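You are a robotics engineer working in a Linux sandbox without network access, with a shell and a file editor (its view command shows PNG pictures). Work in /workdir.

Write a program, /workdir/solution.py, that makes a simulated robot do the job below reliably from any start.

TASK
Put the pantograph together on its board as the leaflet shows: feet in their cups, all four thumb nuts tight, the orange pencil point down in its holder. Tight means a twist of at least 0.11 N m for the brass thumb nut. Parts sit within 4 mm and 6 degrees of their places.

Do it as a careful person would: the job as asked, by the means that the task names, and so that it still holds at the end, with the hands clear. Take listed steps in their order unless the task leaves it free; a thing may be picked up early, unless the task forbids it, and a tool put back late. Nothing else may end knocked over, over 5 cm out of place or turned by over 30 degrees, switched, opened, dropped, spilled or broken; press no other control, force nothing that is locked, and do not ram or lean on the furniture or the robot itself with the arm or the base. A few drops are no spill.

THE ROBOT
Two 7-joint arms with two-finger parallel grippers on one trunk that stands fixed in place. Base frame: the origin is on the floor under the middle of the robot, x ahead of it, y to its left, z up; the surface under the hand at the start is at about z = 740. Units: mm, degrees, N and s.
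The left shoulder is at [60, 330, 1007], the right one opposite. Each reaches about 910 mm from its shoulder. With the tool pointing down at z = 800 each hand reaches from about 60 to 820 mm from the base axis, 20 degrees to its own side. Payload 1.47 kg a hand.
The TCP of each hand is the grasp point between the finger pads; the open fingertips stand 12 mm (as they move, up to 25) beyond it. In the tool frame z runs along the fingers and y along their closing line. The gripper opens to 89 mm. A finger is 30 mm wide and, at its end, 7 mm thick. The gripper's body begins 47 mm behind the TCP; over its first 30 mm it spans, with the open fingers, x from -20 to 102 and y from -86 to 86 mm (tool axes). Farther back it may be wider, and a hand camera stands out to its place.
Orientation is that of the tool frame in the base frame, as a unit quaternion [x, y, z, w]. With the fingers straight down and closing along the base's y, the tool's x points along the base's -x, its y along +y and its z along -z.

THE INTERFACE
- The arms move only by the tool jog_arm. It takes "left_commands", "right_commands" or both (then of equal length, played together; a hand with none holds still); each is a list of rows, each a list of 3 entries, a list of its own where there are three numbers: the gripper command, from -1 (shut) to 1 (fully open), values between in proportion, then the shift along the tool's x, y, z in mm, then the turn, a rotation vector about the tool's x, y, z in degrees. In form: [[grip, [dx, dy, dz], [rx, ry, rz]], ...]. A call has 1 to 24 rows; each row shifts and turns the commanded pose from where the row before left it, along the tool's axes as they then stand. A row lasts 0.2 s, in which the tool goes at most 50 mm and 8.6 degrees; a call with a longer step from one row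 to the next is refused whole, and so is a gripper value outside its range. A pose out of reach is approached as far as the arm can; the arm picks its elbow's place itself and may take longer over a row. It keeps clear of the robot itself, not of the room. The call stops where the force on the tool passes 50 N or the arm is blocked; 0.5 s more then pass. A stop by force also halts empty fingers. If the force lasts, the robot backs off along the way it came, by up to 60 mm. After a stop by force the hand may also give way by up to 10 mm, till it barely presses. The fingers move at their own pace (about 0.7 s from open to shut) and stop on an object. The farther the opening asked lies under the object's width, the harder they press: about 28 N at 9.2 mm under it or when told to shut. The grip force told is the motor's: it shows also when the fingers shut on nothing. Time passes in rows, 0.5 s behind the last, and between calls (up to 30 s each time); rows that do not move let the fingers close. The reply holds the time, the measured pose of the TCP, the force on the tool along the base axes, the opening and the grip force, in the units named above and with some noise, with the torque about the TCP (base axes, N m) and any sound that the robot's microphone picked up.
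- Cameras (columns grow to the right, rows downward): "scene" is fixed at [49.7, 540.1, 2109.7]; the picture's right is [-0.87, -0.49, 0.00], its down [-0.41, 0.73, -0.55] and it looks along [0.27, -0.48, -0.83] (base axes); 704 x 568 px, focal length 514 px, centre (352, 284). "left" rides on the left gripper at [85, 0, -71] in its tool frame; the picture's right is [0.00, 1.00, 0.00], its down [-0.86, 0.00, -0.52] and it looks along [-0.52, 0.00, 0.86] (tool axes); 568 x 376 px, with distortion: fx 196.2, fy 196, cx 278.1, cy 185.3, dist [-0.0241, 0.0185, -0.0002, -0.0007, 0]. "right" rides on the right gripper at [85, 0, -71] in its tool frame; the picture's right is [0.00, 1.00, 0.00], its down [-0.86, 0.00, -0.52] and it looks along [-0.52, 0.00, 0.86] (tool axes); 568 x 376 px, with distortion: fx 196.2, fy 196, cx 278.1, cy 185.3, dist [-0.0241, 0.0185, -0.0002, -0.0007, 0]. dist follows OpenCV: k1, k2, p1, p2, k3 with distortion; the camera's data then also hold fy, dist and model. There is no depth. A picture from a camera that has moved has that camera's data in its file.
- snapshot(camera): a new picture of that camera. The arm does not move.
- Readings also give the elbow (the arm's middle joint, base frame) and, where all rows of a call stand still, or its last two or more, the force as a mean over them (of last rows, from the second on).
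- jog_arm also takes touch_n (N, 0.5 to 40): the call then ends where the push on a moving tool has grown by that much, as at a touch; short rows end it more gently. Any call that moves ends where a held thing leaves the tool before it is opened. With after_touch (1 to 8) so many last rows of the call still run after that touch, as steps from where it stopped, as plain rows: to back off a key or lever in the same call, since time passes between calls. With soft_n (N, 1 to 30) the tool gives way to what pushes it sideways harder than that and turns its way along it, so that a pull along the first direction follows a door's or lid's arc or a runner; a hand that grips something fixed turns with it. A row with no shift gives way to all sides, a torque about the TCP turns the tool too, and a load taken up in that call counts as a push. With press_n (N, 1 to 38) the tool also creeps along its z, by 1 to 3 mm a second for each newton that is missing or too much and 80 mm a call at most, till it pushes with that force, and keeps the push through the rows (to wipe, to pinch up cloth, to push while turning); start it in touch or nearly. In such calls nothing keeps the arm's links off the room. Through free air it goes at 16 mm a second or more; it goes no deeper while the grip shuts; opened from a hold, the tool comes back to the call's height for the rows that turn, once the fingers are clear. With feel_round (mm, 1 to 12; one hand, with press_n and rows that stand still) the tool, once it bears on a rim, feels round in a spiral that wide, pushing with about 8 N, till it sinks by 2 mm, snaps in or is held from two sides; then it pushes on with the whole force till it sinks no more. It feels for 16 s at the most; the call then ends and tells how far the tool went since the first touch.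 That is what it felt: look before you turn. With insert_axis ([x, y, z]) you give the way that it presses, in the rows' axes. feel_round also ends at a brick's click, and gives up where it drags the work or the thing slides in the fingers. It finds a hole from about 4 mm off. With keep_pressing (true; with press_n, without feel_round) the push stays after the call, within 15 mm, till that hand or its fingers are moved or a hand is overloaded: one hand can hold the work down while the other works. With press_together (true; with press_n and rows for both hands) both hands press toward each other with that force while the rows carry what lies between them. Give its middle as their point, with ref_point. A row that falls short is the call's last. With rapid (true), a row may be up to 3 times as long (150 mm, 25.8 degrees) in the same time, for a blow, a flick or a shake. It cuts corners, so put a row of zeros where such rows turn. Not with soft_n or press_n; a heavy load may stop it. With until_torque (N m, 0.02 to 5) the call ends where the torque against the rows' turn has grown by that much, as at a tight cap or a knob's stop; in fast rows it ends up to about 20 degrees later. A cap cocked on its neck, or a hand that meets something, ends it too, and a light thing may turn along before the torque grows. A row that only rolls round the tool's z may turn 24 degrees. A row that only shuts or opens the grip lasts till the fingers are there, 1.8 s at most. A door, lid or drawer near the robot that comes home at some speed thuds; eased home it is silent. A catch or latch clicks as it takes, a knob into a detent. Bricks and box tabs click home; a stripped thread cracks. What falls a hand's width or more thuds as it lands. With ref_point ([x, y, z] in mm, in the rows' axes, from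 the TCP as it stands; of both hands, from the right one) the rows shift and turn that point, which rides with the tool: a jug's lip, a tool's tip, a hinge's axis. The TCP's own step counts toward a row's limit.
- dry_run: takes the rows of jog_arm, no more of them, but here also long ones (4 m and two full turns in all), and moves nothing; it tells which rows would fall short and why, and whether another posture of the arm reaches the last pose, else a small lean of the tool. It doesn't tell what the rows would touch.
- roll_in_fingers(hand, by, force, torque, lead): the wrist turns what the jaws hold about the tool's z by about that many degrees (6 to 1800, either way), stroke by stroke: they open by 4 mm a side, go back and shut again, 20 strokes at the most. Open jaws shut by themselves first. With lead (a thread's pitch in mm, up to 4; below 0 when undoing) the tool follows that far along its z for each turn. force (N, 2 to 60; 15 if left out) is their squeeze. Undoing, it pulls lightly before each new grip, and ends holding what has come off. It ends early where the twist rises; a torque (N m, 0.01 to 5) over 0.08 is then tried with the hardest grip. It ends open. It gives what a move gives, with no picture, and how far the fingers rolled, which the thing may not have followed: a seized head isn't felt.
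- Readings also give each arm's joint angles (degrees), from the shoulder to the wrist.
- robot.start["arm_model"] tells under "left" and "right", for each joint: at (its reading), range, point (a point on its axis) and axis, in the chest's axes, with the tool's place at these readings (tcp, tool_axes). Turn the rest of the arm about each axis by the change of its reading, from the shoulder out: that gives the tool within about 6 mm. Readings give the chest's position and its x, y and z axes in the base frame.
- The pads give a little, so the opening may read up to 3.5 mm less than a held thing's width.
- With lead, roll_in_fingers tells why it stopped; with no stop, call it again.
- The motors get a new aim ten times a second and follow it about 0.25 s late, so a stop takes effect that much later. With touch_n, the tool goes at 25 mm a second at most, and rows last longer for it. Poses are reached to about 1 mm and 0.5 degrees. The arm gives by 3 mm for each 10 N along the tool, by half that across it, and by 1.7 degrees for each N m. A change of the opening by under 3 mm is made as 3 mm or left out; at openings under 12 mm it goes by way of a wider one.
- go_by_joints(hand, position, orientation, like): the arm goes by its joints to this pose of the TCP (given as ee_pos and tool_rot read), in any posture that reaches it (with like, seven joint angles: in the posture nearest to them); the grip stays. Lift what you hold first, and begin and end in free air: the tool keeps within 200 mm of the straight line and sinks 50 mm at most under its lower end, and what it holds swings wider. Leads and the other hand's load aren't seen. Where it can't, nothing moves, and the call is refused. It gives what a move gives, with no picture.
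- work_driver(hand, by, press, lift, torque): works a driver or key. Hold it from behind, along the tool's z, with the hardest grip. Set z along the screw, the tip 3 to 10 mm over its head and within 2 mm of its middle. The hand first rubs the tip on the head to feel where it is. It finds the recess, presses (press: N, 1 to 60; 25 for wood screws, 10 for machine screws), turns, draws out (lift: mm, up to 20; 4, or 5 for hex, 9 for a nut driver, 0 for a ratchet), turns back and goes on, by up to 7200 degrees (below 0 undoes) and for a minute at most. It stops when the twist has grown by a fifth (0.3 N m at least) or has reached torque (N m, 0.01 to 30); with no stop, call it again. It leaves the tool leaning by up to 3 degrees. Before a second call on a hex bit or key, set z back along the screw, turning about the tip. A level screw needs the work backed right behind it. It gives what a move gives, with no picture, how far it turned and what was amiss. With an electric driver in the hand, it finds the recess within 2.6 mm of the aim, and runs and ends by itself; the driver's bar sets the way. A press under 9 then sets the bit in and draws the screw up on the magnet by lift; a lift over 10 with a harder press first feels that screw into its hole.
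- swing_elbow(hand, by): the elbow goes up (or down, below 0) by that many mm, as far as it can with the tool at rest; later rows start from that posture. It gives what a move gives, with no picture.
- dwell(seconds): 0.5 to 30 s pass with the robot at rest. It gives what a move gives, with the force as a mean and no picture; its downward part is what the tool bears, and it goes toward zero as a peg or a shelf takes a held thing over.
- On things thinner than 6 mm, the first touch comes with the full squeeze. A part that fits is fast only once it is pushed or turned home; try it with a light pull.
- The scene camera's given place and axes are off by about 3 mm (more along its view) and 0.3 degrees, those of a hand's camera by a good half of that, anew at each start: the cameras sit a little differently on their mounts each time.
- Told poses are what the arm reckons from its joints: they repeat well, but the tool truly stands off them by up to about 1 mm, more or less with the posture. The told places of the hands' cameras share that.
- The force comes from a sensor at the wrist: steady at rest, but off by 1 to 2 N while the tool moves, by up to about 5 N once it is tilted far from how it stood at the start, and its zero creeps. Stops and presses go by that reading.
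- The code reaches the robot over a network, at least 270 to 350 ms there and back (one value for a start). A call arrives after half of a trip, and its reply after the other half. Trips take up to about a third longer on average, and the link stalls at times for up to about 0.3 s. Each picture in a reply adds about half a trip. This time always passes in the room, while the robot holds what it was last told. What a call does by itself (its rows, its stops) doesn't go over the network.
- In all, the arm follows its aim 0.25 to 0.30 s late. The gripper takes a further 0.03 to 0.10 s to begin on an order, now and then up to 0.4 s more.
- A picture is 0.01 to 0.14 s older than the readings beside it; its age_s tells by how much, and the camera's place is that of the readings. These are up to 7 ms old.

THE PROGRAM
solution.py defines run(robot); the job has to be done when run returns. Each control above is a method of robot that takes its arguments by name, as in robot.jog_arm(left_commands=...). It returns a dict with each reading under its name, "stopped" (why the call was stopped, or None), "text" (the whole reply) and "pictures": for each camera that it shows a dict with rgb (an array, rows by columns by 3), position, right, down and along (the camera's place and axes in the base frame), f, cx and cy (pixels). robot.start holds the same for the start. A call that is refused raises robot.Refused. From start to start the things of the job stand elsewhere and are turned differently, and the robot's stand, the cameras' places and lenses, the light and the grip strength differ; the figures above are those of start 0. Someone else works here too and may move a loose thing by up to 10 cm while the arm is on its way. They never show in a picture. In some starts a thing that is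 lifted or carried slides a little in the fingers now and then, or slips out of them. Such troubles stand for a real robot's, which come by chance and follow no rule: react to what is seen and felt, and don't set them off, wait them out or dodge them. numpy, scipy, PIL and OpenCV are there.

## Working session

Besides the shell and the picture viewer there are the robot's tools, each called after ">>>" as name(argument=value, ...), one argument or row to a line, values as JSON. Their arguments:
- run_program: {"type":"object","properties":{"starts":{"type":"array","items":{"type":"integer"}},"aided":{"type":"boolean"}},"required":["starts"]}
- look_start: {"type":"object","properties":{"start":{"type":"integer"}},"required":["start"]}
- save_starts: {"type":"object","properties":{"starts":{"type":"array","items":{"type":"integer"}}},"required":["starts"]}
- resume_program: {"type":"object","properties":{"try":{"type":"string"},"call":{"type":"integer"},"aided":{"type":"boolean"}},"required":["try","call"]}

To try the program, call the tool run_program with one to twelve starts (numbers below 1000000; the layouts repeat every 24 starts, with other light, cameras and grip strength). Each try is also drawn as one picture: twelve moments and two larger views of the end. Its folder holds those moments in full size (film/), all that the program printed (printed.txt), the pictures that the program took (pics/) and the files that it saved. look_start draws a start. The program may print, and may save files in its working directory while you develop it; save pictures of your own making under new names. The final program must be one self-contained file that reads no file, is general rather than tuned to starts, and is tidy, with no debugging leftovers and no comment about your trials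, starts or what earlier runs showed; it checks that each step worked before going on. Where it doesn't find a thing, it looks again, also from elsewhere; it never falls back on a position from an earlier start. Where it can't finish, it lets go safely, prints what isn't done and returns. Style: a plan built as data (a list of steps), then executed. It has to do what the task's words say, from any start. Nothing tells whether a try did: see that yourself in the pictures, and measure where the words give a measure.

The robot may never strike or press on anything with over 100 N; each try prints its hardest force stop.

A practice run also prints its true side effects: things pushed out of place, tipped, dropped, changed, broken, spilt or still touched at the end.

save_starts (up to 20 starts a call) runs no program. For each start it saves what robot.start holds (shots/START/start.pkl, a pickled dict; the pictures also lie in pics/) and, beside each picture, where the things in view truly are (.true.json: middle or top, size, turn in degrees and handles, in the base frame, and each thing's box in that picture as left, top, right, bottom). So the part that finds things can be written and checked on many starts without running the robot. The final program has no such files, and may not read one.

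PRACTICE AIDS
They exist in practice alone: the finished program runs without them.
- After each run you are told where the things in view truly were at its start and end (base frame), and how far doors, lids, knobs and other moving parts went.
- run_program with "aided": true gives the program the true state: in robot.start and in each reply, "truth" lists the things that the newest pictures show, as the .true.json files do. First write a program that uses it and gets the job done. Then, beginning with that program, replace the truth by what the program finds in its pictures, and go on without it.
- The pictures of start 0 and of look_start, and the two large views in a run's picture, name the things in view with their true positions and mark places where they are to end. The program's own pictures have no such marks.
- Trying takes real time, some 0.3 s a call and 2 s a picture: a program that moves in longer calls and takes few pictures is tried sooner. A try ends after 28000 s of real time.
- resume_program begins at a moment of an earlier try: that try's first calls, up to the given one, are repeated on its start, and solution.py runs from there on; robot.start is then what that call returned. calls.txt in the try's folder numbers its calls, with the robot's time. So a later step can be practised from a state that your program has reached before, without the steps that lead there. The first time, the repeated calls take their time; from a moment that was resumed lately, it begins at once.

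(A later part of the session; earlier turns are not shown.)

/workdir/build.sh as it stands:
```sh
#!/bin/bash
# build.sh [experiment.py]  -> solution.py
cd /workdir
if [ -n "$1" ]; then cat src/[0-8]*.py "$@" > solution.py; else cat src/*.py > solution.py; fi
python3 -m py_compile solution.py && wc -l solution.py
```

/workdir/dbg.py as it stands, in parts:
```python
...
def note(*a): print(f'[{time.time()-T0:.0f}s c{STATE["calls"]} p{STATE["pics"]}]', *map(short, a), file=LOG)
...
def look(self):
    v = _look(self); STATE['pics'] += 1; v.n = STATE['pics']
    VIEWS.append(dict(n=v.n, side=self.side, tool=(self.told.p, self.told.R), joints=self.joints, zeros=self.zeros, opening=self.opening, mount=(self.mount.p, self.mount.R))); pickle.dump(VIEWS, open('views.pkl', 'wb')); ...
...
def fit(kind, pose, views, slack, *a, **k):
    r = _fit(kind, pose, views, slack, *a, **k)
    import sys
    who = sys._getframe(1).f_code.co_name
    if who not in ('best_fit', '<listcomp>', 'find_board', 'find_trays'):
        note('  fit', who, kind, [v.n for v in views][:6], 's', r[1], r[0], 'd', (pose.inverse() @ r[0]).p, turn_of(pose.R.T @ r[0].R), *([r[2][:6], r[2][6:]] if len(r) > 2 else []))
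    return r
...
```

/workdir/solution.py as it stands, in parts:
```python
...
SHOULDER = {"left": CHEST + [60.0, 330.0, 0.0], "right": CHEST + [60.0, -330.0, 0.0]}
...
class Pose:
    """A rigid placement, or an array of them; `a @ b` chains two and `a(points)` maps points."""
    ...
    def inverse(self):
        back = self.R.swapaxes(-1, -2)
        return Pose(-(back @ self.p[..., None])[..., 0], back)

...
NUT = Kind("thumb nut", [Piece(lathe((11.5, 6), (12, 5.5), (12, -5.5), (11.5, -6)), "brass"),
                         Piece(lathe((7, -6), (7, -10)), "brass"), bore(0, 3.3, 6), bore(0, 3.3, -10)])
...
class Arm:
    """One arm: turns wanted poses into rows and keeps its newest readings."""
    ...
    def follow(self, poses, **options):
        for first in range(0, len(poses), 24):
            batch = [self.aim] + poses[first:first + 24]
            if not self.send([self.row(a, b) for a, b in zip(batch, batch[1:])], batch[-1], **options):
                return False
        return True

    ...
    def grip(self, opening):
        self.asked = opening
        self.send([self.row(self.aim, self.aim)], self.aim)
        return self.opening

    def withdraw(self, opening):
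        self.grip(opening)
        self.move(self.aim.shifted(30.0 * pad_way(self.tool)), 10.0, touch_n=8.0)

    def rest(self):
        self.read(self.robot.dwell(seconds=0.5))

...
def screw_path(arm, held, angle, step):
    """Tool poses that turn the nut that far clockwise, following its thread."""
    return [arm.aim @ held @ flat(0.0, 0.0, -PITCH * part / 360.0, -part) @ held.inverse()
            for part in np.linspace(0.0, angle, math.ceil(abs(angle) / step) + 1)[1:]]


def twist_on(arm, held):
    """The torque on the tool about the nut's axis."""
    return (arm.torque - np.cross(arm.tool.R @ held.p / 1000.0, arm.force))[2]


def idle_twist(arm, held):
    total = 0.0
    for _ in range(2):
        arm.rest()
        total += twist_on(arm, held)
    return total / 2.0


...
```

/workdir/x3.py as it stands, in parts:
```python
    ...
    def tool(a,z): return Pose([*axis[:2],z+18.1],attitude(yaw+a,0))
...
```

>>> run_program(
  starts=[108,109,110,111,112,113,114,115,116,117,118,119],
)

```text
start 108: the program ran to its end; ended at 2403 s after 1142 calls; force stops 0; side effects: none; picture: runs/043_start108/film.png
truly, at the start (base frame, mm): pantograph board middle [685.0, 53.0, 760.0], turned -90.0 degrees; red pantograph bar middle [651.0, 359.0, 768.0], turned 4.0 degrees; green pantograph bar middle [660.0, 297.0, 768.0], turned 175.0 degrees; blue pantograph bar middle [685.0, -200.0, 770.0], turned 0.0 degrees; yellow pantograph bar middle [685.0, -260.0, 773.0], turned 0.0 degrees; jumbo pencil middle [655.0, 421.0, 801.0], turned -86.0 degrees; brass thumb nut middle [812.0, -384.0, 748.0], turned 154.0 degrees; brass thumb nut middle [554.0, -337.0, 757.0], turned 74.0 degrees; brass thumb nut middle [760.0, -289.0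, 757.0], turned 72.0 degrees; brass thumb nut middle [806.0, -294.0, 757.0], turned 165.0 degrees; lower bar board middle [651.0, 359.0, 765.0], turned -86.0 degrees
truly, at the end (base frame, mm): pantograph board middle [685.0, 53.0, 760.0], turned -90.0 degrees; red pantograph bar middle [705.0, 144.0, 771.0], turned -42.0 degrees; green pantograph bar middle [664.0, 34.0, 771.0], turned -42.0 degrees; blue pantograph bar middle [704.0, -3.0, 772.0], turned -138.0 degrees; yellow pantograph bar middle [664.0, 108.0, 775.0], turned 42.0 degrees; jumbo pencil middle [622.0, -75.0, 804.0], turned 168.0 degrees; brass thumb nut middle [787.0, 71.0, 786.0], turned 137.0 degrees; brass thumb nut middle [705.0, -3.0, 786.0], turned 42.0 degrees; brass thumb nut middle [623.0, 71.0, 786.0], turned 47.0 degrees; brass thumb nut middle [705.0, 144.0, 786.0], turned 153.0 degrees; lower bar board middle [650.0, 359.0, 765.0], turned -86.0 degrees; upper bar board middle [685.0, -260.0, 755.0], turned -90.0 degrees
The pantograph is put together.

start 109: the program ran to its end; ended at 2460 s after 1201 calls; force stops 0; side effects: none; picture: runs/043_start109/film.png
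truly, at the start (base frame, mm): pantograph board middle [695.0, -43.0, 760.0], turned -94.0 degrees; red pantograph bar middle [711.0, 321.0, 768.0], turned 14.0 degrees; green pantograph bar middle [725.0, 263.0, 768.0], turned 14.0 degrees; blue pantograph bar middle [682.0, -296.0, 770.0], turned 1.0 degrees; yellow pantograph bar middle [683.0, -356.0, 773.0], turned 1.0 degrees; jumbo pencil middle [706.0, 382.0, 801.0], turned -76.0 degrees; brass thumb nut middle [607.0, -445.0, 757.0], turned -25.0 degrees; brass thumb nut middle [778.0, -393.0, 757.0], turned -157.0 degrees; brass thumb nut middle [600.0, -394.0, 757.0], turned -54.0 degrees; brass thumb nut middle [834.0, -413.0, 752.0], turned -92.0 degrees
truly, at the end (base frame, mm): pantograph board middle [696.0, -45.0, 760.0], turned -94.0 degrees; red pantograph bar middle [722.0, 45.0, 771.0], turned -46.0 degrees; green pantograph bar middle [674.0, -63.0, 771.0], turned -46.0 degrees; blue pantograph bar middle [712.0, -102.0, 772.0], turned -142.0 degrees; yellow pantograph bar middle [679.0, 11.0, 775.0], turned 38.0 degrees; jumbo pencil middle [625.0, -170.0, 804.0], turned 149.0 degrees; brass thumb nut middle [799.0, -34.0, 786.0], turned 51.0 degrees; brass thumb nut middle [712.0, -102.0, 786.0], turned -168.0 degrees; brass thumb nut middle [636.0, -23.0, 786.0], turned -108.0 degrees; brass thumb nut middle [722.0, 45.0, 786.0], turned -98.0 degrees; upper bar board middle [683.0, -356.0, 755.0], turned -89.0 degrees; lower bar board middle [711.0, 321.0, 765.0], turned -76.0 degrees
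The pantograph is put together.

start 110: the program ran to its end; ended at 2405 s after 1165 calls; force stops 0; side effects: none; picture: runs/043_start110/film.png
truly, at the start (base frame, mm): pantograph board middle [641.0, 59.0, 760.0], turned -93.0 degrees; red pantograph bar middle [708.0, 393.0, 768.0], turned -13.0 degrees; green pantograph bar middle [692.0, 307.0, 764.0], turned 160.0 degrees; blue pantograph bar middle [745.0, -166.0, 751.0], turned -3.0 degrees; yellow pantograph bar middle [704.0, -282.0, 773.0], turned -5.0 degrees; jumbo pencil middle [731.0, 450.0, 801.0], turned -103.0 degrees; brass thumb nut middle [577.0, -345.0, 757.0], turned -161.0 degrees; brass thumb nut middle [745.0, -343.0, 757.0], turned -168.0 degrees; brass thumb nut middle [568.0, -262.0, 757.0], turned 151.0 degrees; brass thumb nut middle [799.0, -296.0, 757.0], turned 27.0 degrees; upper bar board middle [704.0, -282.0, 755.0], turned -95.0 degrees
truly, at the end (base frame, mm): pantograph board middle [640.0, 59.0, 760.0], turned -93.0 degrees; red pantograph bar middle [665.0, 149.0, 771.0], turned -46.0 degrees; green pantograph bar middle [618.0, 42.0, 771.0], turned -46.0 degrees; blue pantograph bar middle [656.0, 3.0, 772.0], turned -141.0 degrees; yellow pantograph bar middle [622.0, 116.0, 775.0], turned 38.0 degrees; jumbo pencil middle [570.0, -65.0, 804.0], turned 120.0 degrees; brass thumb nut middle [742.0, 71.0, 786.0], turned 133.0 degrees; brass thumb nut middle [656.0, 3.0, 786.0], turned 178.0 degrees; brass thumb nut middle [579.0, 82.0, 786.0], turned -144.0 degrees; brass thumb nut middle [665.0, 149.0, 786.0], turned 24.0 degrees; lower bar board middle [708.0, 393.0, 765.0], turned -103.0 degrees; upper bar board middle [704.0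, -282.0, 755.0], turned -95.0 degrees
The pantograph is put together.

start 111: the program ran to its end; ended at 2273 s after 1072 calls; force stops 0; side effects: none; picture: runs/043_start111/film.png
truly, at the start (base frame, mm): pantograph board middle [658.0, 63.0, 760.0], turned -82.0 degrees; red pantograph bar middle [763.0, 400.0, 769.0], turned 3.0 degrees; green pantograph bar middle [700.0, 338.0, 768.0], turned 4.0 degrees; blue pantograph bar middle [692.0, -188.0, 770.0], turned 0.0 degrees; yellow pantograph bar middle [692.0, -248.0, 773.0], turned 0.0 degrees; jumbo pencil middle [701.0, 459.0, 801.0], turned -86.0 degrees; brass thumb nut middle [645.0, -376.0, 748.0], turned 15.0 degrees; brass thumb nut middle [552.0, -382.0, 748.0], turned -50.0 degrees; brass thumb nut middle [566.0, -266.0, 757.0], turned -24.0 degrees; brass thumb nut middle [748.0, -374.0, 748.0], turned 35.0 degrees; upper bar board middle [692.0, -248.0, 755.0], turned -90.0 degrees
truly, at the end (base frame, mm): pantograph board middle [658.0, 63.0, 760.0], turned -82.0 degrees; red pantograph bar middle [665.0, 156.0, 771.0], turned -34.0 degrees; green pantograph bar middle [640.0, 41.0, 771.0], turned -34.0 degrees; blue pantograph bar middle [686.0, 10.0, 772.0], turned -130.0 degrees; yellow pantograph bar middle [630.0, 114.0, 775.0], turned 50.0 degrees; jumbo pencil middle [616.0, -74.0, 804.0], turned 93.0 degrees; brass thumb nut middle [665.0, 156.0, 786.0], turned 123.0 degrees; brass thumb nut middle [756.0, 94.0, 786.0], turned 71.0 degrees; brass thumb nut middle [686.0, 10.0, 786.0], turned 53.0 degrees; lower bar board middle [696.0, 398.0, 765.0], turned -86.0 degrees; upper bar board middle [692.0, -248.0, 755.0], turned -90.0 degrees
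The pantograph is put together.

start 112: the program ran to its end; ended at 2477 s after 1210 calls; force stops 0; side effects: none; picture: runs/043_start112/film.png
truly, at the start (base frame, mm): pantograph board middle [714.0, 118.0, 760.0], turned -94.0 degrees; red pantograph bar middle [694.0, 440.0, 768.0], turned 3.0 degrees; green pantograph bar middle [697.0, 380.0, 768.0], turned 3.0 degrees; blue pantograph bar middle [704.0, -137.0, 770.0], turned 12.0 degrees; yellow pantograph bar middle [735.0, -210.0, 773.0], turned 0.0 degrees; jumbo pencil middle [701.0, 501.0, 801.0], turned -87.0 degrees; brass thumb nut middle [706.0, -328.0, 748.0], turned -87.0 degrees; brass thumb nut middle [608.0, -223.0, 757.0], turned 71.0 degrees; brass thumb nut middle [661.0, -234.0, 757.0], turned 174.0 degrees; brass thumb nut middle [844.0, -329.0, 748.0], turned -83.0 degrees
truly, at the end (base frame, mm): pantograph board middle [714.0, 118.0, 760.0], turned -94.0 degrees; red pantograph bar middle [740.0, 207.0, 771.0], turned -47.0 degrees; green pantograph bar middle [691.0, 100.0, 771.0], turned -47.0 degrees; blue pantograph bar middle [728.0, 60.0, 772.0], turned -143.0 degrees; yellow pantograph bar middle [697.0, 174.0, 775.0], turned 38.0 degrees; jumbo pencil middle [641.0, -6.0, 804.0], turned 110.0 degrees; brass thumb nut middle [728.0, 60.0, 786.0], turned 7.0 degrees; brass thumb nut middle [654.0, 141.0, 786.0], turned 0.0 degrees; brass thumb nut middle [740.0, 207.0, 786.0], turned -121.0 degrees; brass thumb nut middle [816.0, 127.0, 787.0], turned 128.0 degrees; lower bar board middle [694.0, 440.0, 765.0], turned -87.0 degrees; upper bar board middle [735.0, -210.0, 755.0], turned -90.0 degrees
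truly, parts that move: pink mailer front wall turns from 90 (shut) to 0 (open) degrees: 0 at the start, 0 to 0 on the way, 0 at the end
The pantograph is put together.

start 113: the program ran to its end; ended at 2311 s after 1114 calls; force stops 0; side effects: none; picture: runs/043_start113/film.png
truly, at the start (base frame, mm): pantograph board middle [656.0, 10.0, 760.0], turned -91.0 degrees; red pantograph bar middle [683.0, 364.0, 768.0], turned 3.0 degrees; green pantograph bar middle [687.0, 304.0, 768.0], turned 3.0 degrees; blue pantograph bar middle [691.0, -244.0, 770.0], turned -2.0 degrees; yellow pantograph bar middle [689.0, -304.0, 773.0], turned -2.0 degrees; jumbo pencil middle [690.0, 425.0, 801.0], turned -87.0 degrees; brass thumb nut middle [630.0, -432.0, 748.0], turned -34.0 degrees; brass thumb nut middle [825.0, -394.0, 757.0], turned 154.0 degrees; brass thumb nut middle [559.0, -412.0, 748.0], turned -51.0 degrees; brass thumb nut middle [740.0, -379.0, 757.0], turned -37.0 degrees; upper bar board middle [689.0, -304.0, 755.0], turned -92.0 degrees
truly, at the end (base frame, mm): pantograph board middle [657.0, 10.0, 760.0], turned -91.0 degrees; red pantograph bar middle [678.0, 101.0, 771.0], turned -43.0 degrees; green pantograph bar middle [635.0, -8.0, 771.0], turned -43.0 degrees; blue pantograph bar middle [675.0, -46.0, 772.0], turned -139.0 degrees; yellow pantograph bar middle [636.0, 66.0, 775.0], turned 41.0 degrees; jumbo pencil middle [591.0, -117.0, 805.0], turned 107.0 degrees; brass thumb nut middle [758.0, 26.0, 786.0], turned 43.0 degrees; brass thumb nut middle [678.0, 101.0, 786.0], turned 158.0 degrees; brass thumb nut middle [675.0, -46.0, 786.0], turned 30.0 degrees; brass thumb nut middle [595.0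, 29.0, 786.0], turned -50.0 degrees; lower bar board middle [683.0, 364.0, 765.0], turned -87.0 degrees; upper bar board middle [689.0, -304.0, 755.0], turned -92.0 degrees
The pantograph is put together.

start 114: the program ran to its end; ended at 2540 s after 1167 calls; force stops 0; side effects: none; picture: runs/043_start114/film.png
truly, at the start (base frame, mm): pantograph board middle [677.0, 79.0, 760.0], turned 1.0 degrees; red pantograph bar middle [648.0, 353.0, 768.0], turned -6.0 degrees; green pantograph bar middle [685.0, 288.0, 768.0], turned -20.0 degrees; blue pantograph bar middle [685.0, -200.0, 770.0], turned 0.0 degrees; yellow pantograph bar middle [685.0, -260.0, 773.0], turned 0.0 degrees; jumbo pencil middle [664.0, 412.0, 801.0], turned -96.0 degrees; brass thumb nut middle [747.0, -320.0, 757.0], turned -4.0 degrees; brass thumb nut middle [600.0, -358.0, 752.0], turned 92.0 degrees; brass thumb nut middle [796.0, -381.0, 748.0], turned -19.0 degrees; brass thumb nut middle [658.0, -379.0, 748.0], turned 134.0 degrees; lower bar board middle [648.0, 353.0, 765.0], turned -96.0 degrees; upper bar board middle [685.0, -260.0, 755.0], turned -90.0 degrees
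truly, at the end (base frame, mm): pantograph board middle [677.0, 79.0, 760.0], turned 1.0 degrees; red pantograph bar middle [585.0, 97.0, 771.0], turned 49.0 degrees; green pantograph bar middle [696.0, 59.0, 771.0], turned 49.0 degrees; blue pantograph bar middle [732.0, 100.0, 772.0], turned -47.0 degrees; yellow pantograph bar middle [623.0, 58.0, 775.0], turned -47.0 degrees; jumbo pencil middle [807.0, 20.0, 804.0], turned 129.0 degrees; brass thumb nut middle [585.0, 97.0, 786.0], turned -15.0 degrees; brass thumb nut middle [657.0, 180.0, 786.0], turned 126.0 degrees; brass thumb nut middle [733.0, 100.0, 786.0], turned -113.0 degrees; brass thumb nut middle [660.0, 17.0, 786.0], turned -157.0 degrees; lower bar board middle [648.0, 353.0, 765.0], turned -96.0 degrees; upper bar board middle [685.0, -260.0, 755.0], turned -90.0 degrees
The pantograph is put together.

start 115: the program ran to its end; ended at 3123 s after 1597 calls; force stops 0; side effects: none; picture: runs/043_start115/film.png
truly, at the start (base frame, mm): pantograph board middle [686.0, -32.0, 760.0], turned 176.0 degrees; red pantograph bar middle [711.0, 353.0, 768.0], turned 5.0 degrees; green pantograph bar middle [689.0, 247.0, 764.0], turned 157.0 degrees; blue pantograph bar middle [685.0, -250.0, 770.0], turned 0.0 degrees; yellow pantograph bar middle [685.0, -310.0, 773.0], turned 0.0 degrees; jumbo pencil middle [715.0, 414.0, 801.0], turned -85.0 degrees; brass thumb nut middle [822.0, -424.0, 748.0], turned 75.0 degrees; brass thumb nut middle [724.0, -387.0, 757.0], turned 146.0 degrees; brass thumb nut middle [589.0, -339.0, 757.0], turned 88.0 degrees; brass thumb nut middle [535.0, -364.0, 752.0], turned 90.0 degrees; upper bar board middle [685.0, -310.0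, 755.0], turned -90.0 degrees
truly, at the end (base frame, mm): pantograph board middle [686.0, -32.0, 760.0], turned 176.0 degrees; red pantograph bar middle [775.0, -59.0, 771.0], turned -137.0 degrees; green pantograph bar middle [669.0, -10.0, 771.0], turned -137.0 degrees; blue pantograph bar middle [628.0, -48.0, 772.0], turned 128.0 degrees; yellow pantograph bar middle [742.0, -15.0, 775.0], turned 128.0 degrees; jumbo pencil middle [560.0, 38.0, 804.0], turned -15.0 degrees; brass thumb nut middle [775.0, -59.0, 786.0], turned 95.0 degrees; brass thumb nut middle [696.0, -135.0, 786.0], turned -62.0 degrees; brass thumb nut middle [629.0, -47.0, 786.0], turned -177.0 degrees; brass thumb nut middle [708.0, 28.0, 786.0], turned 145.0 degrees; lower bar board middle [711.0, 353.0, 765.0], turned -85.0 degrees; upper bar board middle [685.0, -310.0, 755.0], turned -90.0 degrees
The pantograph is put together.

start 116: the program ran to its end; ended at 2354 s after 1155 calls; force stops 0; side effects: none; picture: runs/043_start116/film.png
truly, at the start (base frame, mm): pantograph board middle [701.0, 50.0, 760.0], turned -87.0 degrees; red pantograph bar middle [683.0, 404.0, 768.0], turned -22.0 degrees; green pantograph bar middle [589.0, 369.0, 768.0], turned 2.0 degrees; blue pantograph bar middle [751.0, -196.0, 771.0], turned 10.0 degrees; yellow pantograph bar middle [685.0, -260.0, 773.0], turned 0.0 degrees; jumbo pencil middle [715.0, 456.0, 801.0], turned -112.0 degrees; brass thumb nut middle [550.0, -281.0, 757.0], turned 49.0 degrees; brass thumb nut middle [614.0, -331.0, 757.0], turned -156.0 degrees; brass thumb nut middle [671.0, -346.0, 757.0], turned -35.0 degrees; brass thumb nut middle [815.0, -364.0, 748.0], turned -55.0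 degrees; upper bar board middle [685.0, -260.0, 755.0], turned -90.0 degrees; lower bar board middle [683.0, 404.0, 765.0], turned -112.0 degrees
truly, at the end (base frame, mm): pantograph board middle [700.0, 49.0, 760.0], turned -88.0 degrees; red pantograph bar middle [716.0, 141.0, 771.0], turned -40.0 degrees; green pantograph bar middle [680.0, 29.0, 771.0], turned -40.0 degrees; blue pantograph bar middle [722.0, -6.0, 772.0], turned -136.0 degrees; yellow pantograph bar middle [677.0, 103.0, 775.0], turned 44.0 degrees; jumbo pencil middle [644.0, -83.0, 804.0], turned 142.0 degrees; brass thumb nut middle [638.0, 65.0, 786.0], turned 117.0 degrees; brass thumb nut middle [716.0, 141.0, 786.0], turned -45.0 degrees; brass thumb nut middle [722.0, -6.0, 786.0], turned -113.0 degrees; brass thumb nut middle [801.0, 71.0, 786.0], turned 21.0 degrees; lower bar board middle [683.0, 404.0, 765.0], turned -112.0 degrees; upper bar board middle [685.0, -260.0, 755.0], turned -90.0 degrees
The pantograph is put together.

start 117: the program ran to its end; ended at 2301 s after 1111 calls; force stops 0; side effects: none; picture: runs/043_start117/film.png
truly, at the start (base frame, mm): pantograph board middle [684.0, -101.0, 760.0], turned 0.0 degrees; red pantograph bar middle [693.0, 266.0, 768.0], turned -11.0 degrees; green pantograph bar middle [699.0, 188.0, 764.0], turned -162.0 degrees; blue pantograph bar middle [693.0, -291.0, 770.0], turned -3.0 degrees; yellow pantograph bar middle [690.0, -351.0, 773.0], turned -3.0 degrees; jumbo pencil middle [714.0, 324.0, 801.0], turned -101.0 degrees; brass thumb nut middle [745.0, -465.0, 748.0], turned -59.0 degrees; brass thumb nut middle [631.0, -465.0, 748.0], turned -19.0 degrees; brass thumb nut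 middle [790.0, -354.0, 757.0], turned -158.0 degrees; brass thumb nut middle [603.0, -354.0, 757.0], turned 28.0 degrees; upper bar board middle [690.0, -351.0, 755.0], turned -93.0 degrees; lower bar board middle [693.0, 266.0, 765.0], turned -101.0 degrees
truly, at the end (base frame, mm): pantograph board middle [683.0, -101.0, 760.0], turned 0.0 degrees; red pantograph bar middle [592.0, -81.0, 771.0], turned 48.0 degrees; green pantograph bar middle [702.0, -122.0, 771.0], turned 47.0 degrees; blue pantograph bar middle [739.0, -82.0, 772.0], turned -48.0 degrees; yellow pantograph bar middle [629.0, -122.0, 775.0], turned -48.0 degrees; jumbo pencil middle [812.0, -164.0, 804.0], turned -103.0 degrees; brass thumb nut middle [739.0, -82.0, 786.0], turned 7.0 degrees; brass thumb nut middle [666.0, 0.0, 786.0], turned 40.0 degrees; brass thumb nut middle [665.0, -163.0, 786.0], turned -138.0 degrees; brass thumb nut middle [592.0, -81.0, 786.0], turned 93.0 degrees; upper bar board middle [690.0, -351.0, 755.0], turned -93.0 degrees; lower bar board middle [693.0, 266.0, 765.0], turned -101.0 degrees
The pantograph is put together.

start 118: the program ran to its end; ended at 2575 s after 1216 calls; force stops 0; side effects: none; picture: runs/043_start118/film.png
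truly, at the start (base frame, mm): pantograph board middle [674.0, 63.0, 760.0], turned -84.0 degrees; red pantograph bar middle [669.0, 402.0, 768.0], turned 8.0 degrees; green pantograph bar middle [678.0, 345.0, 768.0], turned -162.0 degrees; blue pantograph bar middle [665.0, -203.0, 770.0], turned 6.0 degrees; yellow pantograph bar middle [672.0, -263.0, 773.0], turned 6.0 degrees; jumbo pencil middle [669.0, 464.0, 801.0], turned -82.0 degrees; brass thumb nut middle [554.0, -342.0, 757.0], turned -161.0 degrees; brass thumb nut middle [652.0, -364.0, 752.0], turned -155.0 degrees; brass thumb nut middle [819.0, -245.0, 751.0], turned -136.0 degrees; brass thumb nut middle [764.0, -261.0, 757.0], turned 152.0 degrees; lower bar board middle [669.0, 402.0, 765.0], turned -82.0 degrees
truly, at the end (base frame, mm): pantograph board middle [673.0, 64.0, 760.0], turned -84.0 degrees; red pantograph bar middle [683.0, 157.0, 771.0], turned -36.0 degrees; green pantograph bar middle [654.0, 43.0, 771.0], turned -36.0 degrees; blue pantograph bar middle [698.0, 10.0, 772.0], turned -132.0 degrees; yellow pantograph bar middle [646.0, 116.0, 775.0], turned 48.0 degrees; jumbo pencil middle [624.0, -72.0, 804.0], turned 171.0 degrees; brass thumb nut middle [772.0, 92.0, 786.0], turned -70.0 degrees; brass thumb nut middle [698.0, 10.0, 786.0], turned 94.0 degrees; brass thumb nut middle [683.0, 157.0, 786.0], turned 144.0 degrees; brass thumb nut middle [610.0, 75.0, 786.0], turned 140.0 degrees; lower bar board middle [668.0, 402.0, 765.0], turned -82.0 degrees; upper bar board middle [672.0, -263.0, 755.0], turned -84.0 degrees
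The pantograph is put together.

start 119: the program ran to its end; ended at 2273 s after 1061 calls; force stops 0; side effects: none; picture: runs/043_start119/film.png
truly, at the start (base frame, mm): pantograph board middle [650.0, 96.0, 760.0], turned -90.0 degrees; red pantograph bar middle [650.0, 461.0, 768.0], turned -5.0 degrees; green pantograph bar middle [645.0, 402.0, 768.0], turned -5.0 degrees; blue pantograph bar middle [670.0, -143.0, 770.0], turned -1.0 degrees; yellow pantograph bar middle [669.0, -203.0, 773.0], turned -1.0 degrees; jumbo pencil middle [665.0, 521.0, 801.0], turned -95.0 degrees; brass thumb nut middle [690.0, -320.0, 748.0], turned -178.0 degrees; brass thumb nut middle [755.0, -334.0, 748.0], turned -161.0 degrees; brass thumb nut middle [625.0, -230.0, 757.0], turned -16.0 degrees; brass thumb nut middle [793.0, -211.0, 757.0], turned 66.0 degrees; upper bar board middle [669.0, -203.0, 755.0], turned -91.0 degrees
truly, at the end (base frame, mm): pantograph board middle [650.0, 96.0, 760.0], turned -90.0 degrees; red pantograph bar middle [670.0, 188.0, 771.0], turned -42.0 degrees; green pantograph bar middle [628.0, 78.0, 771.0], turned -42.0 degrees; blue pantograph bar middle [669.0, 41.0, 772.0], turned -139.0 degrees; yellow pantograph bar middle [629.0, 151.0, 775.0], turned 42.0 degrees; jumbo pencil middle [586.0, -32.0, 804.0], turned 162.0 degrees; brass thumb nut middle [669.0, 41.0, 786.0], turned -88.0 degrees; brass thumb nut middle [751.0, 113.0, 786.0], turned -83.0 degrees; brass thumb nut middle [588.0, 115.0, 786.0], turned -99.0 degrees; brass thumb nut middle [670.0, 188.0, 786.0], turned 114.0 degrees; lower bar board middle [650.0, 462.0, 765.0], turned -95.0 degrees; upper bar board middle [669.0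, -203.0, 755.0], turned -91.0 degrees
The pantograph is put together.
```

```bash
cd /workdir; ls runs/043_start112; head -5 runs/043_start112/calls.txt | cut -c1-260; for d in runs/043_start*; do echo "$d $(grep -ciE 'left the tool' $d/calls.txt) $(grep -ciE 'thud|crack' $d/calls.txt) $(wc -l < $d/calls.txt)"; done; cut -d' ' -f2- runs/043_start115/calls.txt | sed -E 's/[0-9.]+//g' | sort | uniq -c | sort -rn | head -20
```

```text
calls.txt
film
film.png
pics
printed.txt
solution.py
1 3.6 s go_by_joints
2 7.3 s go_by_joints
3 8.3 s jog_arm
4 10.1 s go_by_joints
5 11.4 s dwell
runs/043_start108 0 0 1142
runs/043_start109 0 0 1201
runs/043_start110 0 0 1165
runs/043_start111 0 0 1072
runs/043_start112 0 0 1210
runs/043_start113 0 0 1114
runs/043_start114 0 0 1167
runs/043_start115 0 0 1597
runs/043_start116 0 0 1155
runs/043_start117 0 0 1111
runs/043_start118 0 0 1216
runs/043_start119 0 0 1061
   1053  s jog_arm
    274  s dwell
    241  s snapshot
     17  s swing_elbow
     12  s go_by_joints
```

```bash
cd /workdir && python3 - <<'PY'
import glob,cv2,numpy as np
def key(f): return int(f.split('/')[-1].split('_')[0])
ims=[]
for s in (111,112):
    f=sorted(glob.glob(f'runs/043_start{s}/pics/*.png'),key=key)[-3:]
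    ims.append(np.hstack([cv2.imread(x) for x in f]))
cv2.imwrite('v/a.png',np.vstack(ims))
PY
```

```text
(no output)
```

View /workdir/v/a.png

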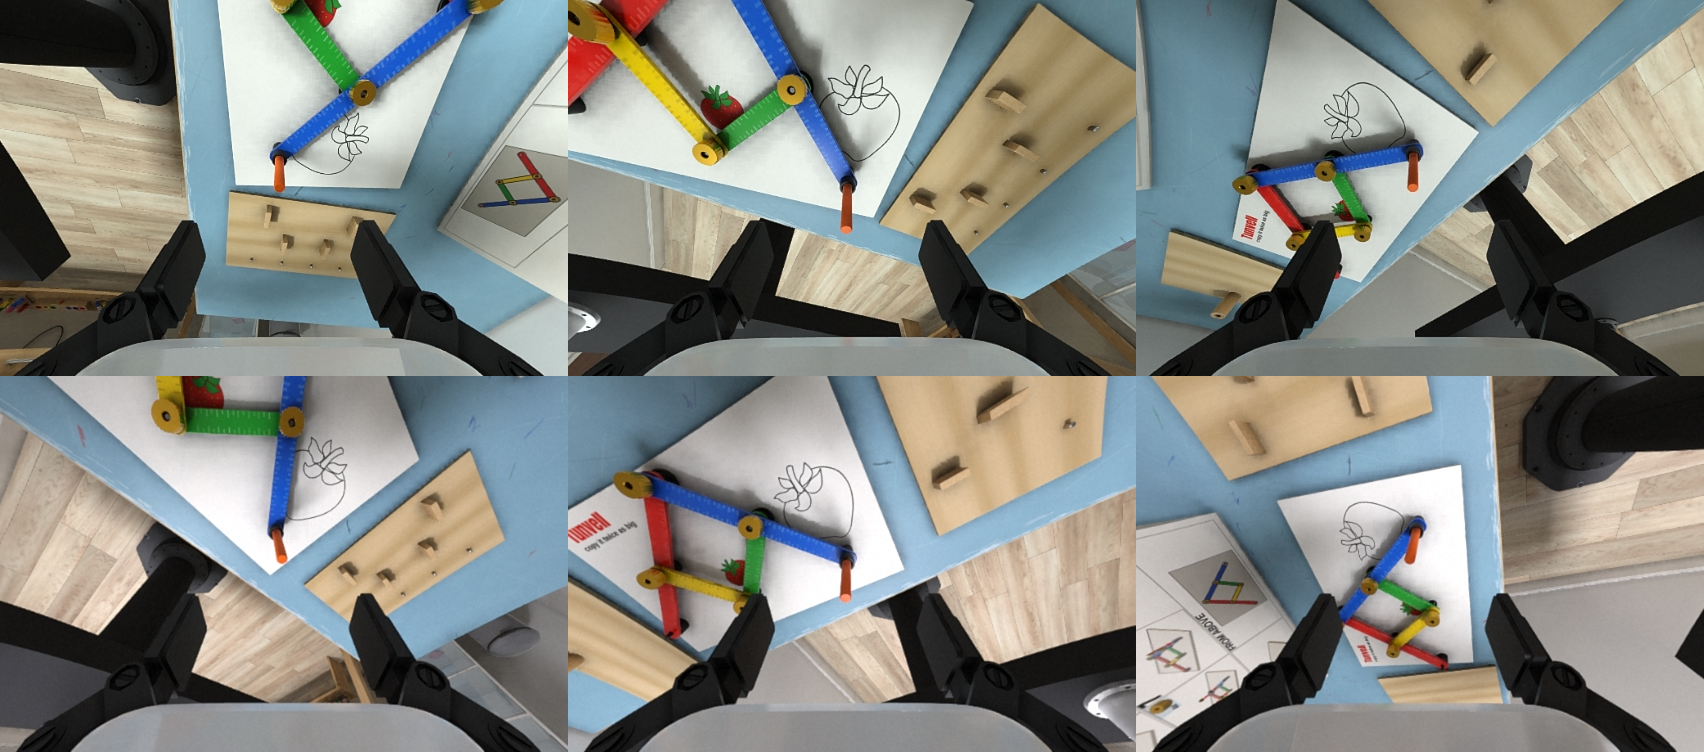

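```bash
cd /workdir && python3 - <<'PY'
L=[l.split() for l in open('runs/043_start112/calls.txt')]
out=[];prev=0
for l in L:
    t=float(l[1]); out.append((int(l[0]),l[3][:2],round(t-prev,1))); prev=t
snaps=[n for n,k,d in out if k=='sn']; print(snaps[-24:])
a=snaps[-14]
print(' '.join(f'{n}:{k}{d}' if n%10==0 or k!='jo' else f'{d}' for n,k,d in out[snaps[-18]:snaps[-7]]))
PY
for d in runs/0{34,35,42}_start*; do grep -E "nut_on_stud|STEP" $d/log.txt | grep -B1 "STEP.*tighten" | grep nut_on_stud | sed -E 's/.* ([0-9.]+) *\]$/\1/' | tr '\n' ' '; done; echo; grep -h '"brass' -A0 shots/16/pics/*.true.json | head -c 600
```

```text
[920, 926, 937, 940, 943, 965, 968, 973, 977, 981, 986, 1147, 1150, 1153, 1157, 1160, 1163, 1169, 1181, 1185, 1188, 1202, 1205, 1208]
4.8 970:sw1.5 971:dw1.3 972:dw1.3 973:sn0.3 6.7 2.2 976:dw1.3 977:sn0.4 5.8 2.3 980:dw1.3 981:sn0.4 1.6 5.7 1.1 985:dw1.3 986:sn0.3 2.1 1.6 1.7 990:jo1.7 2.0 1.7 1.6 1.3 2.9 1.3 3.1 1.3 3.8 1000:jo2.1 3.0 1.3 3.0 1.2 3.1 1.7 3.0 1.3 3.1 1010:jo1.2 2.9 1.3 3.0 1.3 3.1 1.2 3.1 1.3 2.9 1020:jo1.2 3.1 1.3 2.8 1.3 3.1 1.7 1.2 2.9 1.3 1030:jo3.1 1.2 2.9 1.2 3.1 1.7 1.3 2.8 2.2 3.1 1040:jo1.6 1.5 2.9 1.2 3.2 1.3 3.0 1.3 3.0 1.3 1050:jo2.9 1.3 3.1 1.5 2.8 1.3 3.1 1.6 1.3 2.9 1060:jo1.3 3.0 1.5 2.8 1.3 3.1 1.3 2.8 1.3 3.1 1070:jo1.6 1.3 2.9 1.4 3.2 1.7 1.2 3.3 1.3 3.0 1080:jo1.3 6.1 1.3 3.0 1.3 5.7 1.3 3.1 1.7 1.2 1090:jo4.7 1.3 2.1 1093:dw1.3 1094:dw1.3 1.3 1.3 1.1 1.1 1.0 1100:jo1.1 1.1 1.1 1.1 1.1 1.0 1.1 1.0 1.1 1.2 1110:jo1.2 1111:dw1.3 1112:dw1.4 2.4 1.3 1.7 1.6 1.5 1118:dw1.3 1119:dw1.3 1120:jo1.5 1.0 1.1 1.2 1.0 1.3 1126:dw1.3 1127:dw1.3 1.5 1.3 1130:jo1.2 1.3 1.3 1133:dw1.3 1134:dw1.3 1.2 1.1 1.0 1.1 1.3 1140:dw1.3 1141:dw1.3 1.0 2.1 1.5 4.3 1146:dw1.3 1147:sn0.3 4.8 1149:dw1.3 1150:sn0.3 4.9 1152:dw1.3 1153:sn0.3 6.4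 1.9 1156:dw1.3 1157:sn0.3 3.2 1159:dw1.3 1160:sn0.3 3.3 1162:dw1.3 1163:sn0.3 2.3 5.1 1166:sw1.2 1167:dw1.4 1168:dw1.3 1169:sn0.3
18.5 18.61 18.66 18.7 18.7 18.75 18.51 18.7 19.06 19.12 18.85 18.92 18.78 18.66 18.53 18.71 19.36 18.17 19.55 18.83 18.58 18.79 18.83 18.75 19.08 19.22 19.27 19.2 18.68 18.86 18.87 18.68 18.46 18.22 18.21 18.59 18.42 18.6 18.73 18.41 18.69 18.93 19.13 19.02 18.01 18.33 18.59 18.5 18.48 18.87 18.48 19.03 17.66 17.98 18.55 18.56 18.81 19.29 18.92 19.39 18.6 18.88 18.85 18.49 18.54 18.64 18.74 19.12 18.44 18.4 18.44 18.36 18.61 18.97 19.35 19.11 18.35 18.08 18.41 18.34 18.25 18.23 18.7 18.57 18.24 18.03 19.03 18.32 18.6 19. 19.03 19.02 18.17 18.32 18.6 18.58 19.24 19.32 19.11 19.2 18.91 19.33 18.92 19.29 18.68 18.99 18.81 19.45 19.08 19.03 18.99 19.31 18.67 18.47 18.41 19.08 17.84 19.09 18.79 18.75 18.43 18.92 19.17 19.08 19.04 18.79 18.75 19.04 19.21 19.21 18.66 18.47 18.71 18.8 19.1 19.13 18.76 18.57 19.18 18.35 
{"time_s": 0.0, "things": [{"name": "pantograph board", "centre": [714.0, 118.0, 760.0], "size": [380.0, 250.0, 41.0], "yaw": -94.0, "tilt": 0, "foot_top_z": [740.0, 781.0], "box": [185, 180, 349, 261]}, {"name": "red pantograph bar", "centre": [694.0, 440.0, 768.0], "size": [244.0, 20.0, 38.0], "yaw": 3.0, "tilt": 0, "foot_top_z": [749.0, 787.0], "box": [386, 183, 411, 240]}, {"name": "green pantograph bar", "centre": [697.0, 380.0, 768.0], "size": [134.0, 20.0, 38.0], "yaw": 3.0, "tilt": 0, "foot_top_z": [749.0, 787.0], "box": [367, 203, 379, 217]}, {"name": "blue pantograph bar", "centre": 
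```

```bash
cd /workdir
cat > x13.py <<'PY'

@guarded
def run(robot):
    arms = {s: Arm(robot, s) for s in SHOULDER}
    nut = np.array([816.0, 127.0, 788.5])
    arm = min(arms.values(), key=lambda a: np.linalg.norm(a.tool.p - nut)); arm.asked = 34.0
    arm.rest(); r = robot.snapshot(camera=arm.side)
    for t in r.get('truth', []): note(str({k: t[k] for k in ('name', 'centre', 'yaw', 'tilt', 'foot_top_z') if k in t}))
    view = arm.look()
    pose, s = fit(NUT, Pose(nut), [view], (2, 2, .3, 0, 0, 0))
    held = arm.tool.inverse() @ pose; note('held', arm.side, arm.tool, held, s, arm.opening); held.p[1] = 0
    for sign, count in ((-1, 9), (1, 14)):
        zero = idle_twist(arm, held); arm.grip(0.0)
        for k in range(count):
            arm.follow(screw_path(arm, held, sign * 3.0, 3.0)); note('twist', sign * 3 * (k + 1), twist_on(arm, held) - zero, arm.force, arm.opening)
        arm.grip(34.0); note('zero', idle_twist(arm, held) - zero)
        for t in robot.snapshot(camera=arm.side).get('truth', []):
            if 'nut' in t['name'] and t['centre'][0] > 800: note(str({k: t[k] for k in ('centre', 'yaw', 'tilt', 'foot_top_z')}))
    arm.withdraw(34.0)
PY
./build.sh src/90_plan.py dbg.py x13.py
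```

```text
2109 solution.py
```

>>> resume_program(
  try="043_start112",
  call=1141,
  aided=true,
)

```text
start 112: the program ran to its end; ended at 2394 s after 43 calls; force stops 0; side effects: none; picture: runs/044_start112/film.png
truly, at the start (base frame, mm): pantograph board middle [714.0, 118.0, 760.0], turned -94.0 degrees; red pantograph bar middle [694.0, 440.0, 768.0], turned 3.0 degrees; green pantograph bar middle [697.0, 380.0, 768.0], turned 3.0 degrees; blue pantograph bar middle [704.0, -137.0, 770.0], turned 12.0 degrees; yellow pantograph bar middle [735.0, -210.0, 773.0], turned 0.0 degrees; jumbo pencil middle [701.0, 501.0, 801.0], turned -87.0 degrees; brass thumb nut middle [706.0, -328.0, 748.0], turned -87.0 degrees; brass thumb nut middle [608.0, -223.0, 757.0], turned 71.0 degrees; brass thumb nut middle [661.0, -234.0, 757.0], turned 174.0 degrees; brass thumb nut middle [844.0, -329.0, 748.0], turned -83.0 degrees
truly, at the end (base frame, mm): pantograph board middle [713.0, 118.0, 760.0], turned -94.0 degrees; red pantograph bar middle [740.0, 207.0, 771.0], turned -47.0 degrees; green pantograph bar middle [691.0, 100.0, 771.0], turned -47.0 degrees; blue pantograph bar middle [728.0, 60.0, 772.0], turned -143.0 degrees; yellow pantograph bar middle [697.0, 174.0, 775.0], turned 38.0 degrees; jumbo pencil middle [701.0, 501.0, 801.0], turned -87.0 degrees; brass thumb nut middle [728.0, 60.0, 786.0], turned 7.0 degrees; brass thumb nut middle [654.0, 140.0, 786.0], turned 0.0 degrees; brass thumb nut middle [740.0, 207.0, 786.0], turned -121.0 degrees; brass thumb nut middle [816.0, 127.0, 787.0], turned 111.0 degrees; pantograph leaflet middle [1043.0, 113.0, 873.0], turned -94.0 degrees; pink mailer front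 wall middle [880.0, 110.0, 561.0], turned to 0.0 degrees (shut 90.0, open 0.0); lower bar board middle [694.0, 440.0, 765.0], turned -87.0 degrees; upper bar board middle [735.0, -210.0, 755.0], turned -90.0 degrees
truly, parts that move: pink mailer front wall turns from 90 (shut) to 0 (open) degrees: 0 at the start, 0 to 0 on the way, 0 at the end
```

```bash
cd /workdir && cp final_043.py solution.py; cat runs/044_start112/printed.txt; cut -c1-200 runs/044_start112/log.txt
```

```text
[3115s c2 p2] {'name': 'pantograph board', 'centre': [714.0, 118.0, 760.0], 'yaw': -94.0, 'tilt': 0, 'foot_top_z': [740.0, 781.0]}
[3115s c2 p2] {'name': 'red pantograph bar', 'centre': [740.0, 207.0, 771.0], 'yaw': -47.0, 'tilt': 0, 'foot_top_z': [752.0, 790.0]}
[3115s c2 p2] {'name': 'green pantograph bar', 'centre': [691.0, 100.0, 771.0], 'yaw': -47.0, 'tilt': 0, 'foot_top_z': [752.0, 790.0]}
[3115s c2 p2] {'name': 'blue pantograph bar', 'centre': [728.0, 60.0, 772.0], 'yaw': -143.0, 'tilt': 0, 'foot_top_z': [752.0, 792.0]}
[3115s c2 p2] {'name': 'yellow pantograph bar', 'centre': [697.0, 174.0, 775.0], 'yaw': 38.0, 'tilt': 0, 'foot_top_z': [772.0, 778.0]}
[3115s c2 p2] {'name': 'jumbo pencil', 'centre': [701.0, 501.0, 801.0], 'yaw': -87.0, 'tilt': 1, 'foot_top_z': [749.0, 854.0]}
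[3115s c2 p2] {'name': 'brass thumb nut', 'centre': [728.0, 60.0, 786.0], 'yaw': 7.0, 'tilt': 0, 'foot_top_z': [778.0, 794.0]}
[3115s c2 p2] {'name': 'brass thumb nut', 'centre': [654.0, 140.0, 786.0], 'yaw': 0.0, 'tilt': 0, 'foot_top_z': [778.0, 794.0]}
[3115s c2 p2] {'name': 'brass thumb nut', 'centre': [740.0, 207.0, 786.0], 'yaw': -121.0, 'tilt': 0, 'foot_top_z': [778.0, 794.0]}
[3115s c2 p2] {'name': 'brass thumb nut', 'centre': [816.0, 127.0, 787.0], 'yaw': 128.0, 'tilt': 0, 'foot_top_z': [779.0, 795.0]}
[3115s c2 p2] {'name': 'pantograph leaflet', 'centre': [1043.0, 113.0, 873.0], 'yaw': -94.0, 'tilt': 0, 'foot_top_z': [740.0, 1005.0]}
[3115s c2 p2] {'name': 'pink mailer front wall', 'centre': [880.0, 110.0, 561.0]}
[3115s c2 p2] {'name': 'lower bar board', 'centre': [694.0, 440.0, 765.0], 'yaw': -87.0, 'tilt': 0, 'foot_top_z': [740.0, 791.0]}
[3115s c2 p2] {'name': 'upper bar board', 'centre': [735.0, -210.0, 755.0], 'yaw': -90.0, 'tilt': 0, 'foot_top_z': [740.0, 770.0]}
[3115s c2 p2] {'name': 'strawberry puzzle board', 'centre': [990.0, 110.0, 425.0], 'yaw': -90.0, 'tilt': 0, 'foot_top_z': [410.0, 441.0]}
[3117s c4 p3]   fit run thumb nut (3) s 0.88 <[816.3 126.5 788.5] y0.0 t0.0> d [ 0.28 -0.47 -0.01] [0. 0. 0.]
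[3117s c4 p3] held left <[806.9 124.  810.1] y12.9 t150.2> <[-2.3 -0.3 23.6] y14.9 t150.2> 0.88 34.10
[3128s c8 p3] twist -3 -0.05 [1.  1.1 0.9] 23.90
[3133s c9 p3] twist -6 -0.01 [2.5 0.9 1.9] 23.90
[3139s c10 p3] twist -9 -0.05 [0.7 1.3 2.7] 23.90
[3143s c11 p3] twist -12 -0.02 [0.9 1.4 2.9] 23.90
[3148s c12 p3] twist -15 -0.05 [0.8 0.7 2.9] 23.90
[3153s c13 p3] twist -18 -0.04 [0.3 0.6 3. ] 23.90
[3157s c14 p3] twist -21 -0.05 [1.  1.1 3. ] 23.90
[3162s c15 p3] twist -24 -0.05 [0.9 1.3 2.8] 23.90
[3167s c16 p3] twist -27 -0.08 [0.7 0.9 3.4] 23.90
[3172s c19 p3] zero -0.04
[3173s c20 p3] {'centre': [816.0, 127.0, 787.0], 'yaw': 154.0, 'tilt': 0, 'foot_top_z': [779.0, 795.0]}
[3184s c24 p3] twist 3 -0.04 [0.7 1.1 0.6] 23.90
[3188s c25 p3] twist 6 -0.02 [0.6 0.8 0.2] 23.90
[3193s c26 p3] twist 9 0.00 [0.3 1.  0.2] 23.90
[3197s c27 p3] twist 12 0.00 [0.5 1.  0.2] 23.90
[3202s c28 p3] twist 15 0.01 [ 2.6  1.7 -0.1] 23.90
[3207s c29 p3] twist 18 0.08 [0.9 1.4 0.4] 23.90
[3214s c30 p3] twist 21 0.22 [ 3.2  1.8 -0.2] 23.90
[3220s c31 p3] twist 24 0.19 [2.5 1.9 0. ] 23.70
[3228s c32 p3] twist 27 0.17 [3.  2.5 0.1] 23.70
[3237s c33 p3] twist 30 0.23 [3.  2.4 0.1] 23.70
[3245s c34 p3] twist 33 0.13 [3.6 2.1 0.2] 23.70
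[3255s c35 p3] twist 36 0.13 [4.  2.2 0.3] 23.70
[3264s c36 p3] twist 39 0.08 [ 3.8  2.5 -0.3] 23.70
[3273s c37 p3] twist 42 0.06 [ 3.7  2.1 -0.6] 23.70
[3281s c40 p3] zero 0.01
[3281s c41 p3] {'centre': [816.0, 127.0, 787.0], 'yaw': 111.0, 'tilt': 0, 'foot_top_z': [779.0, 795.0]}
```

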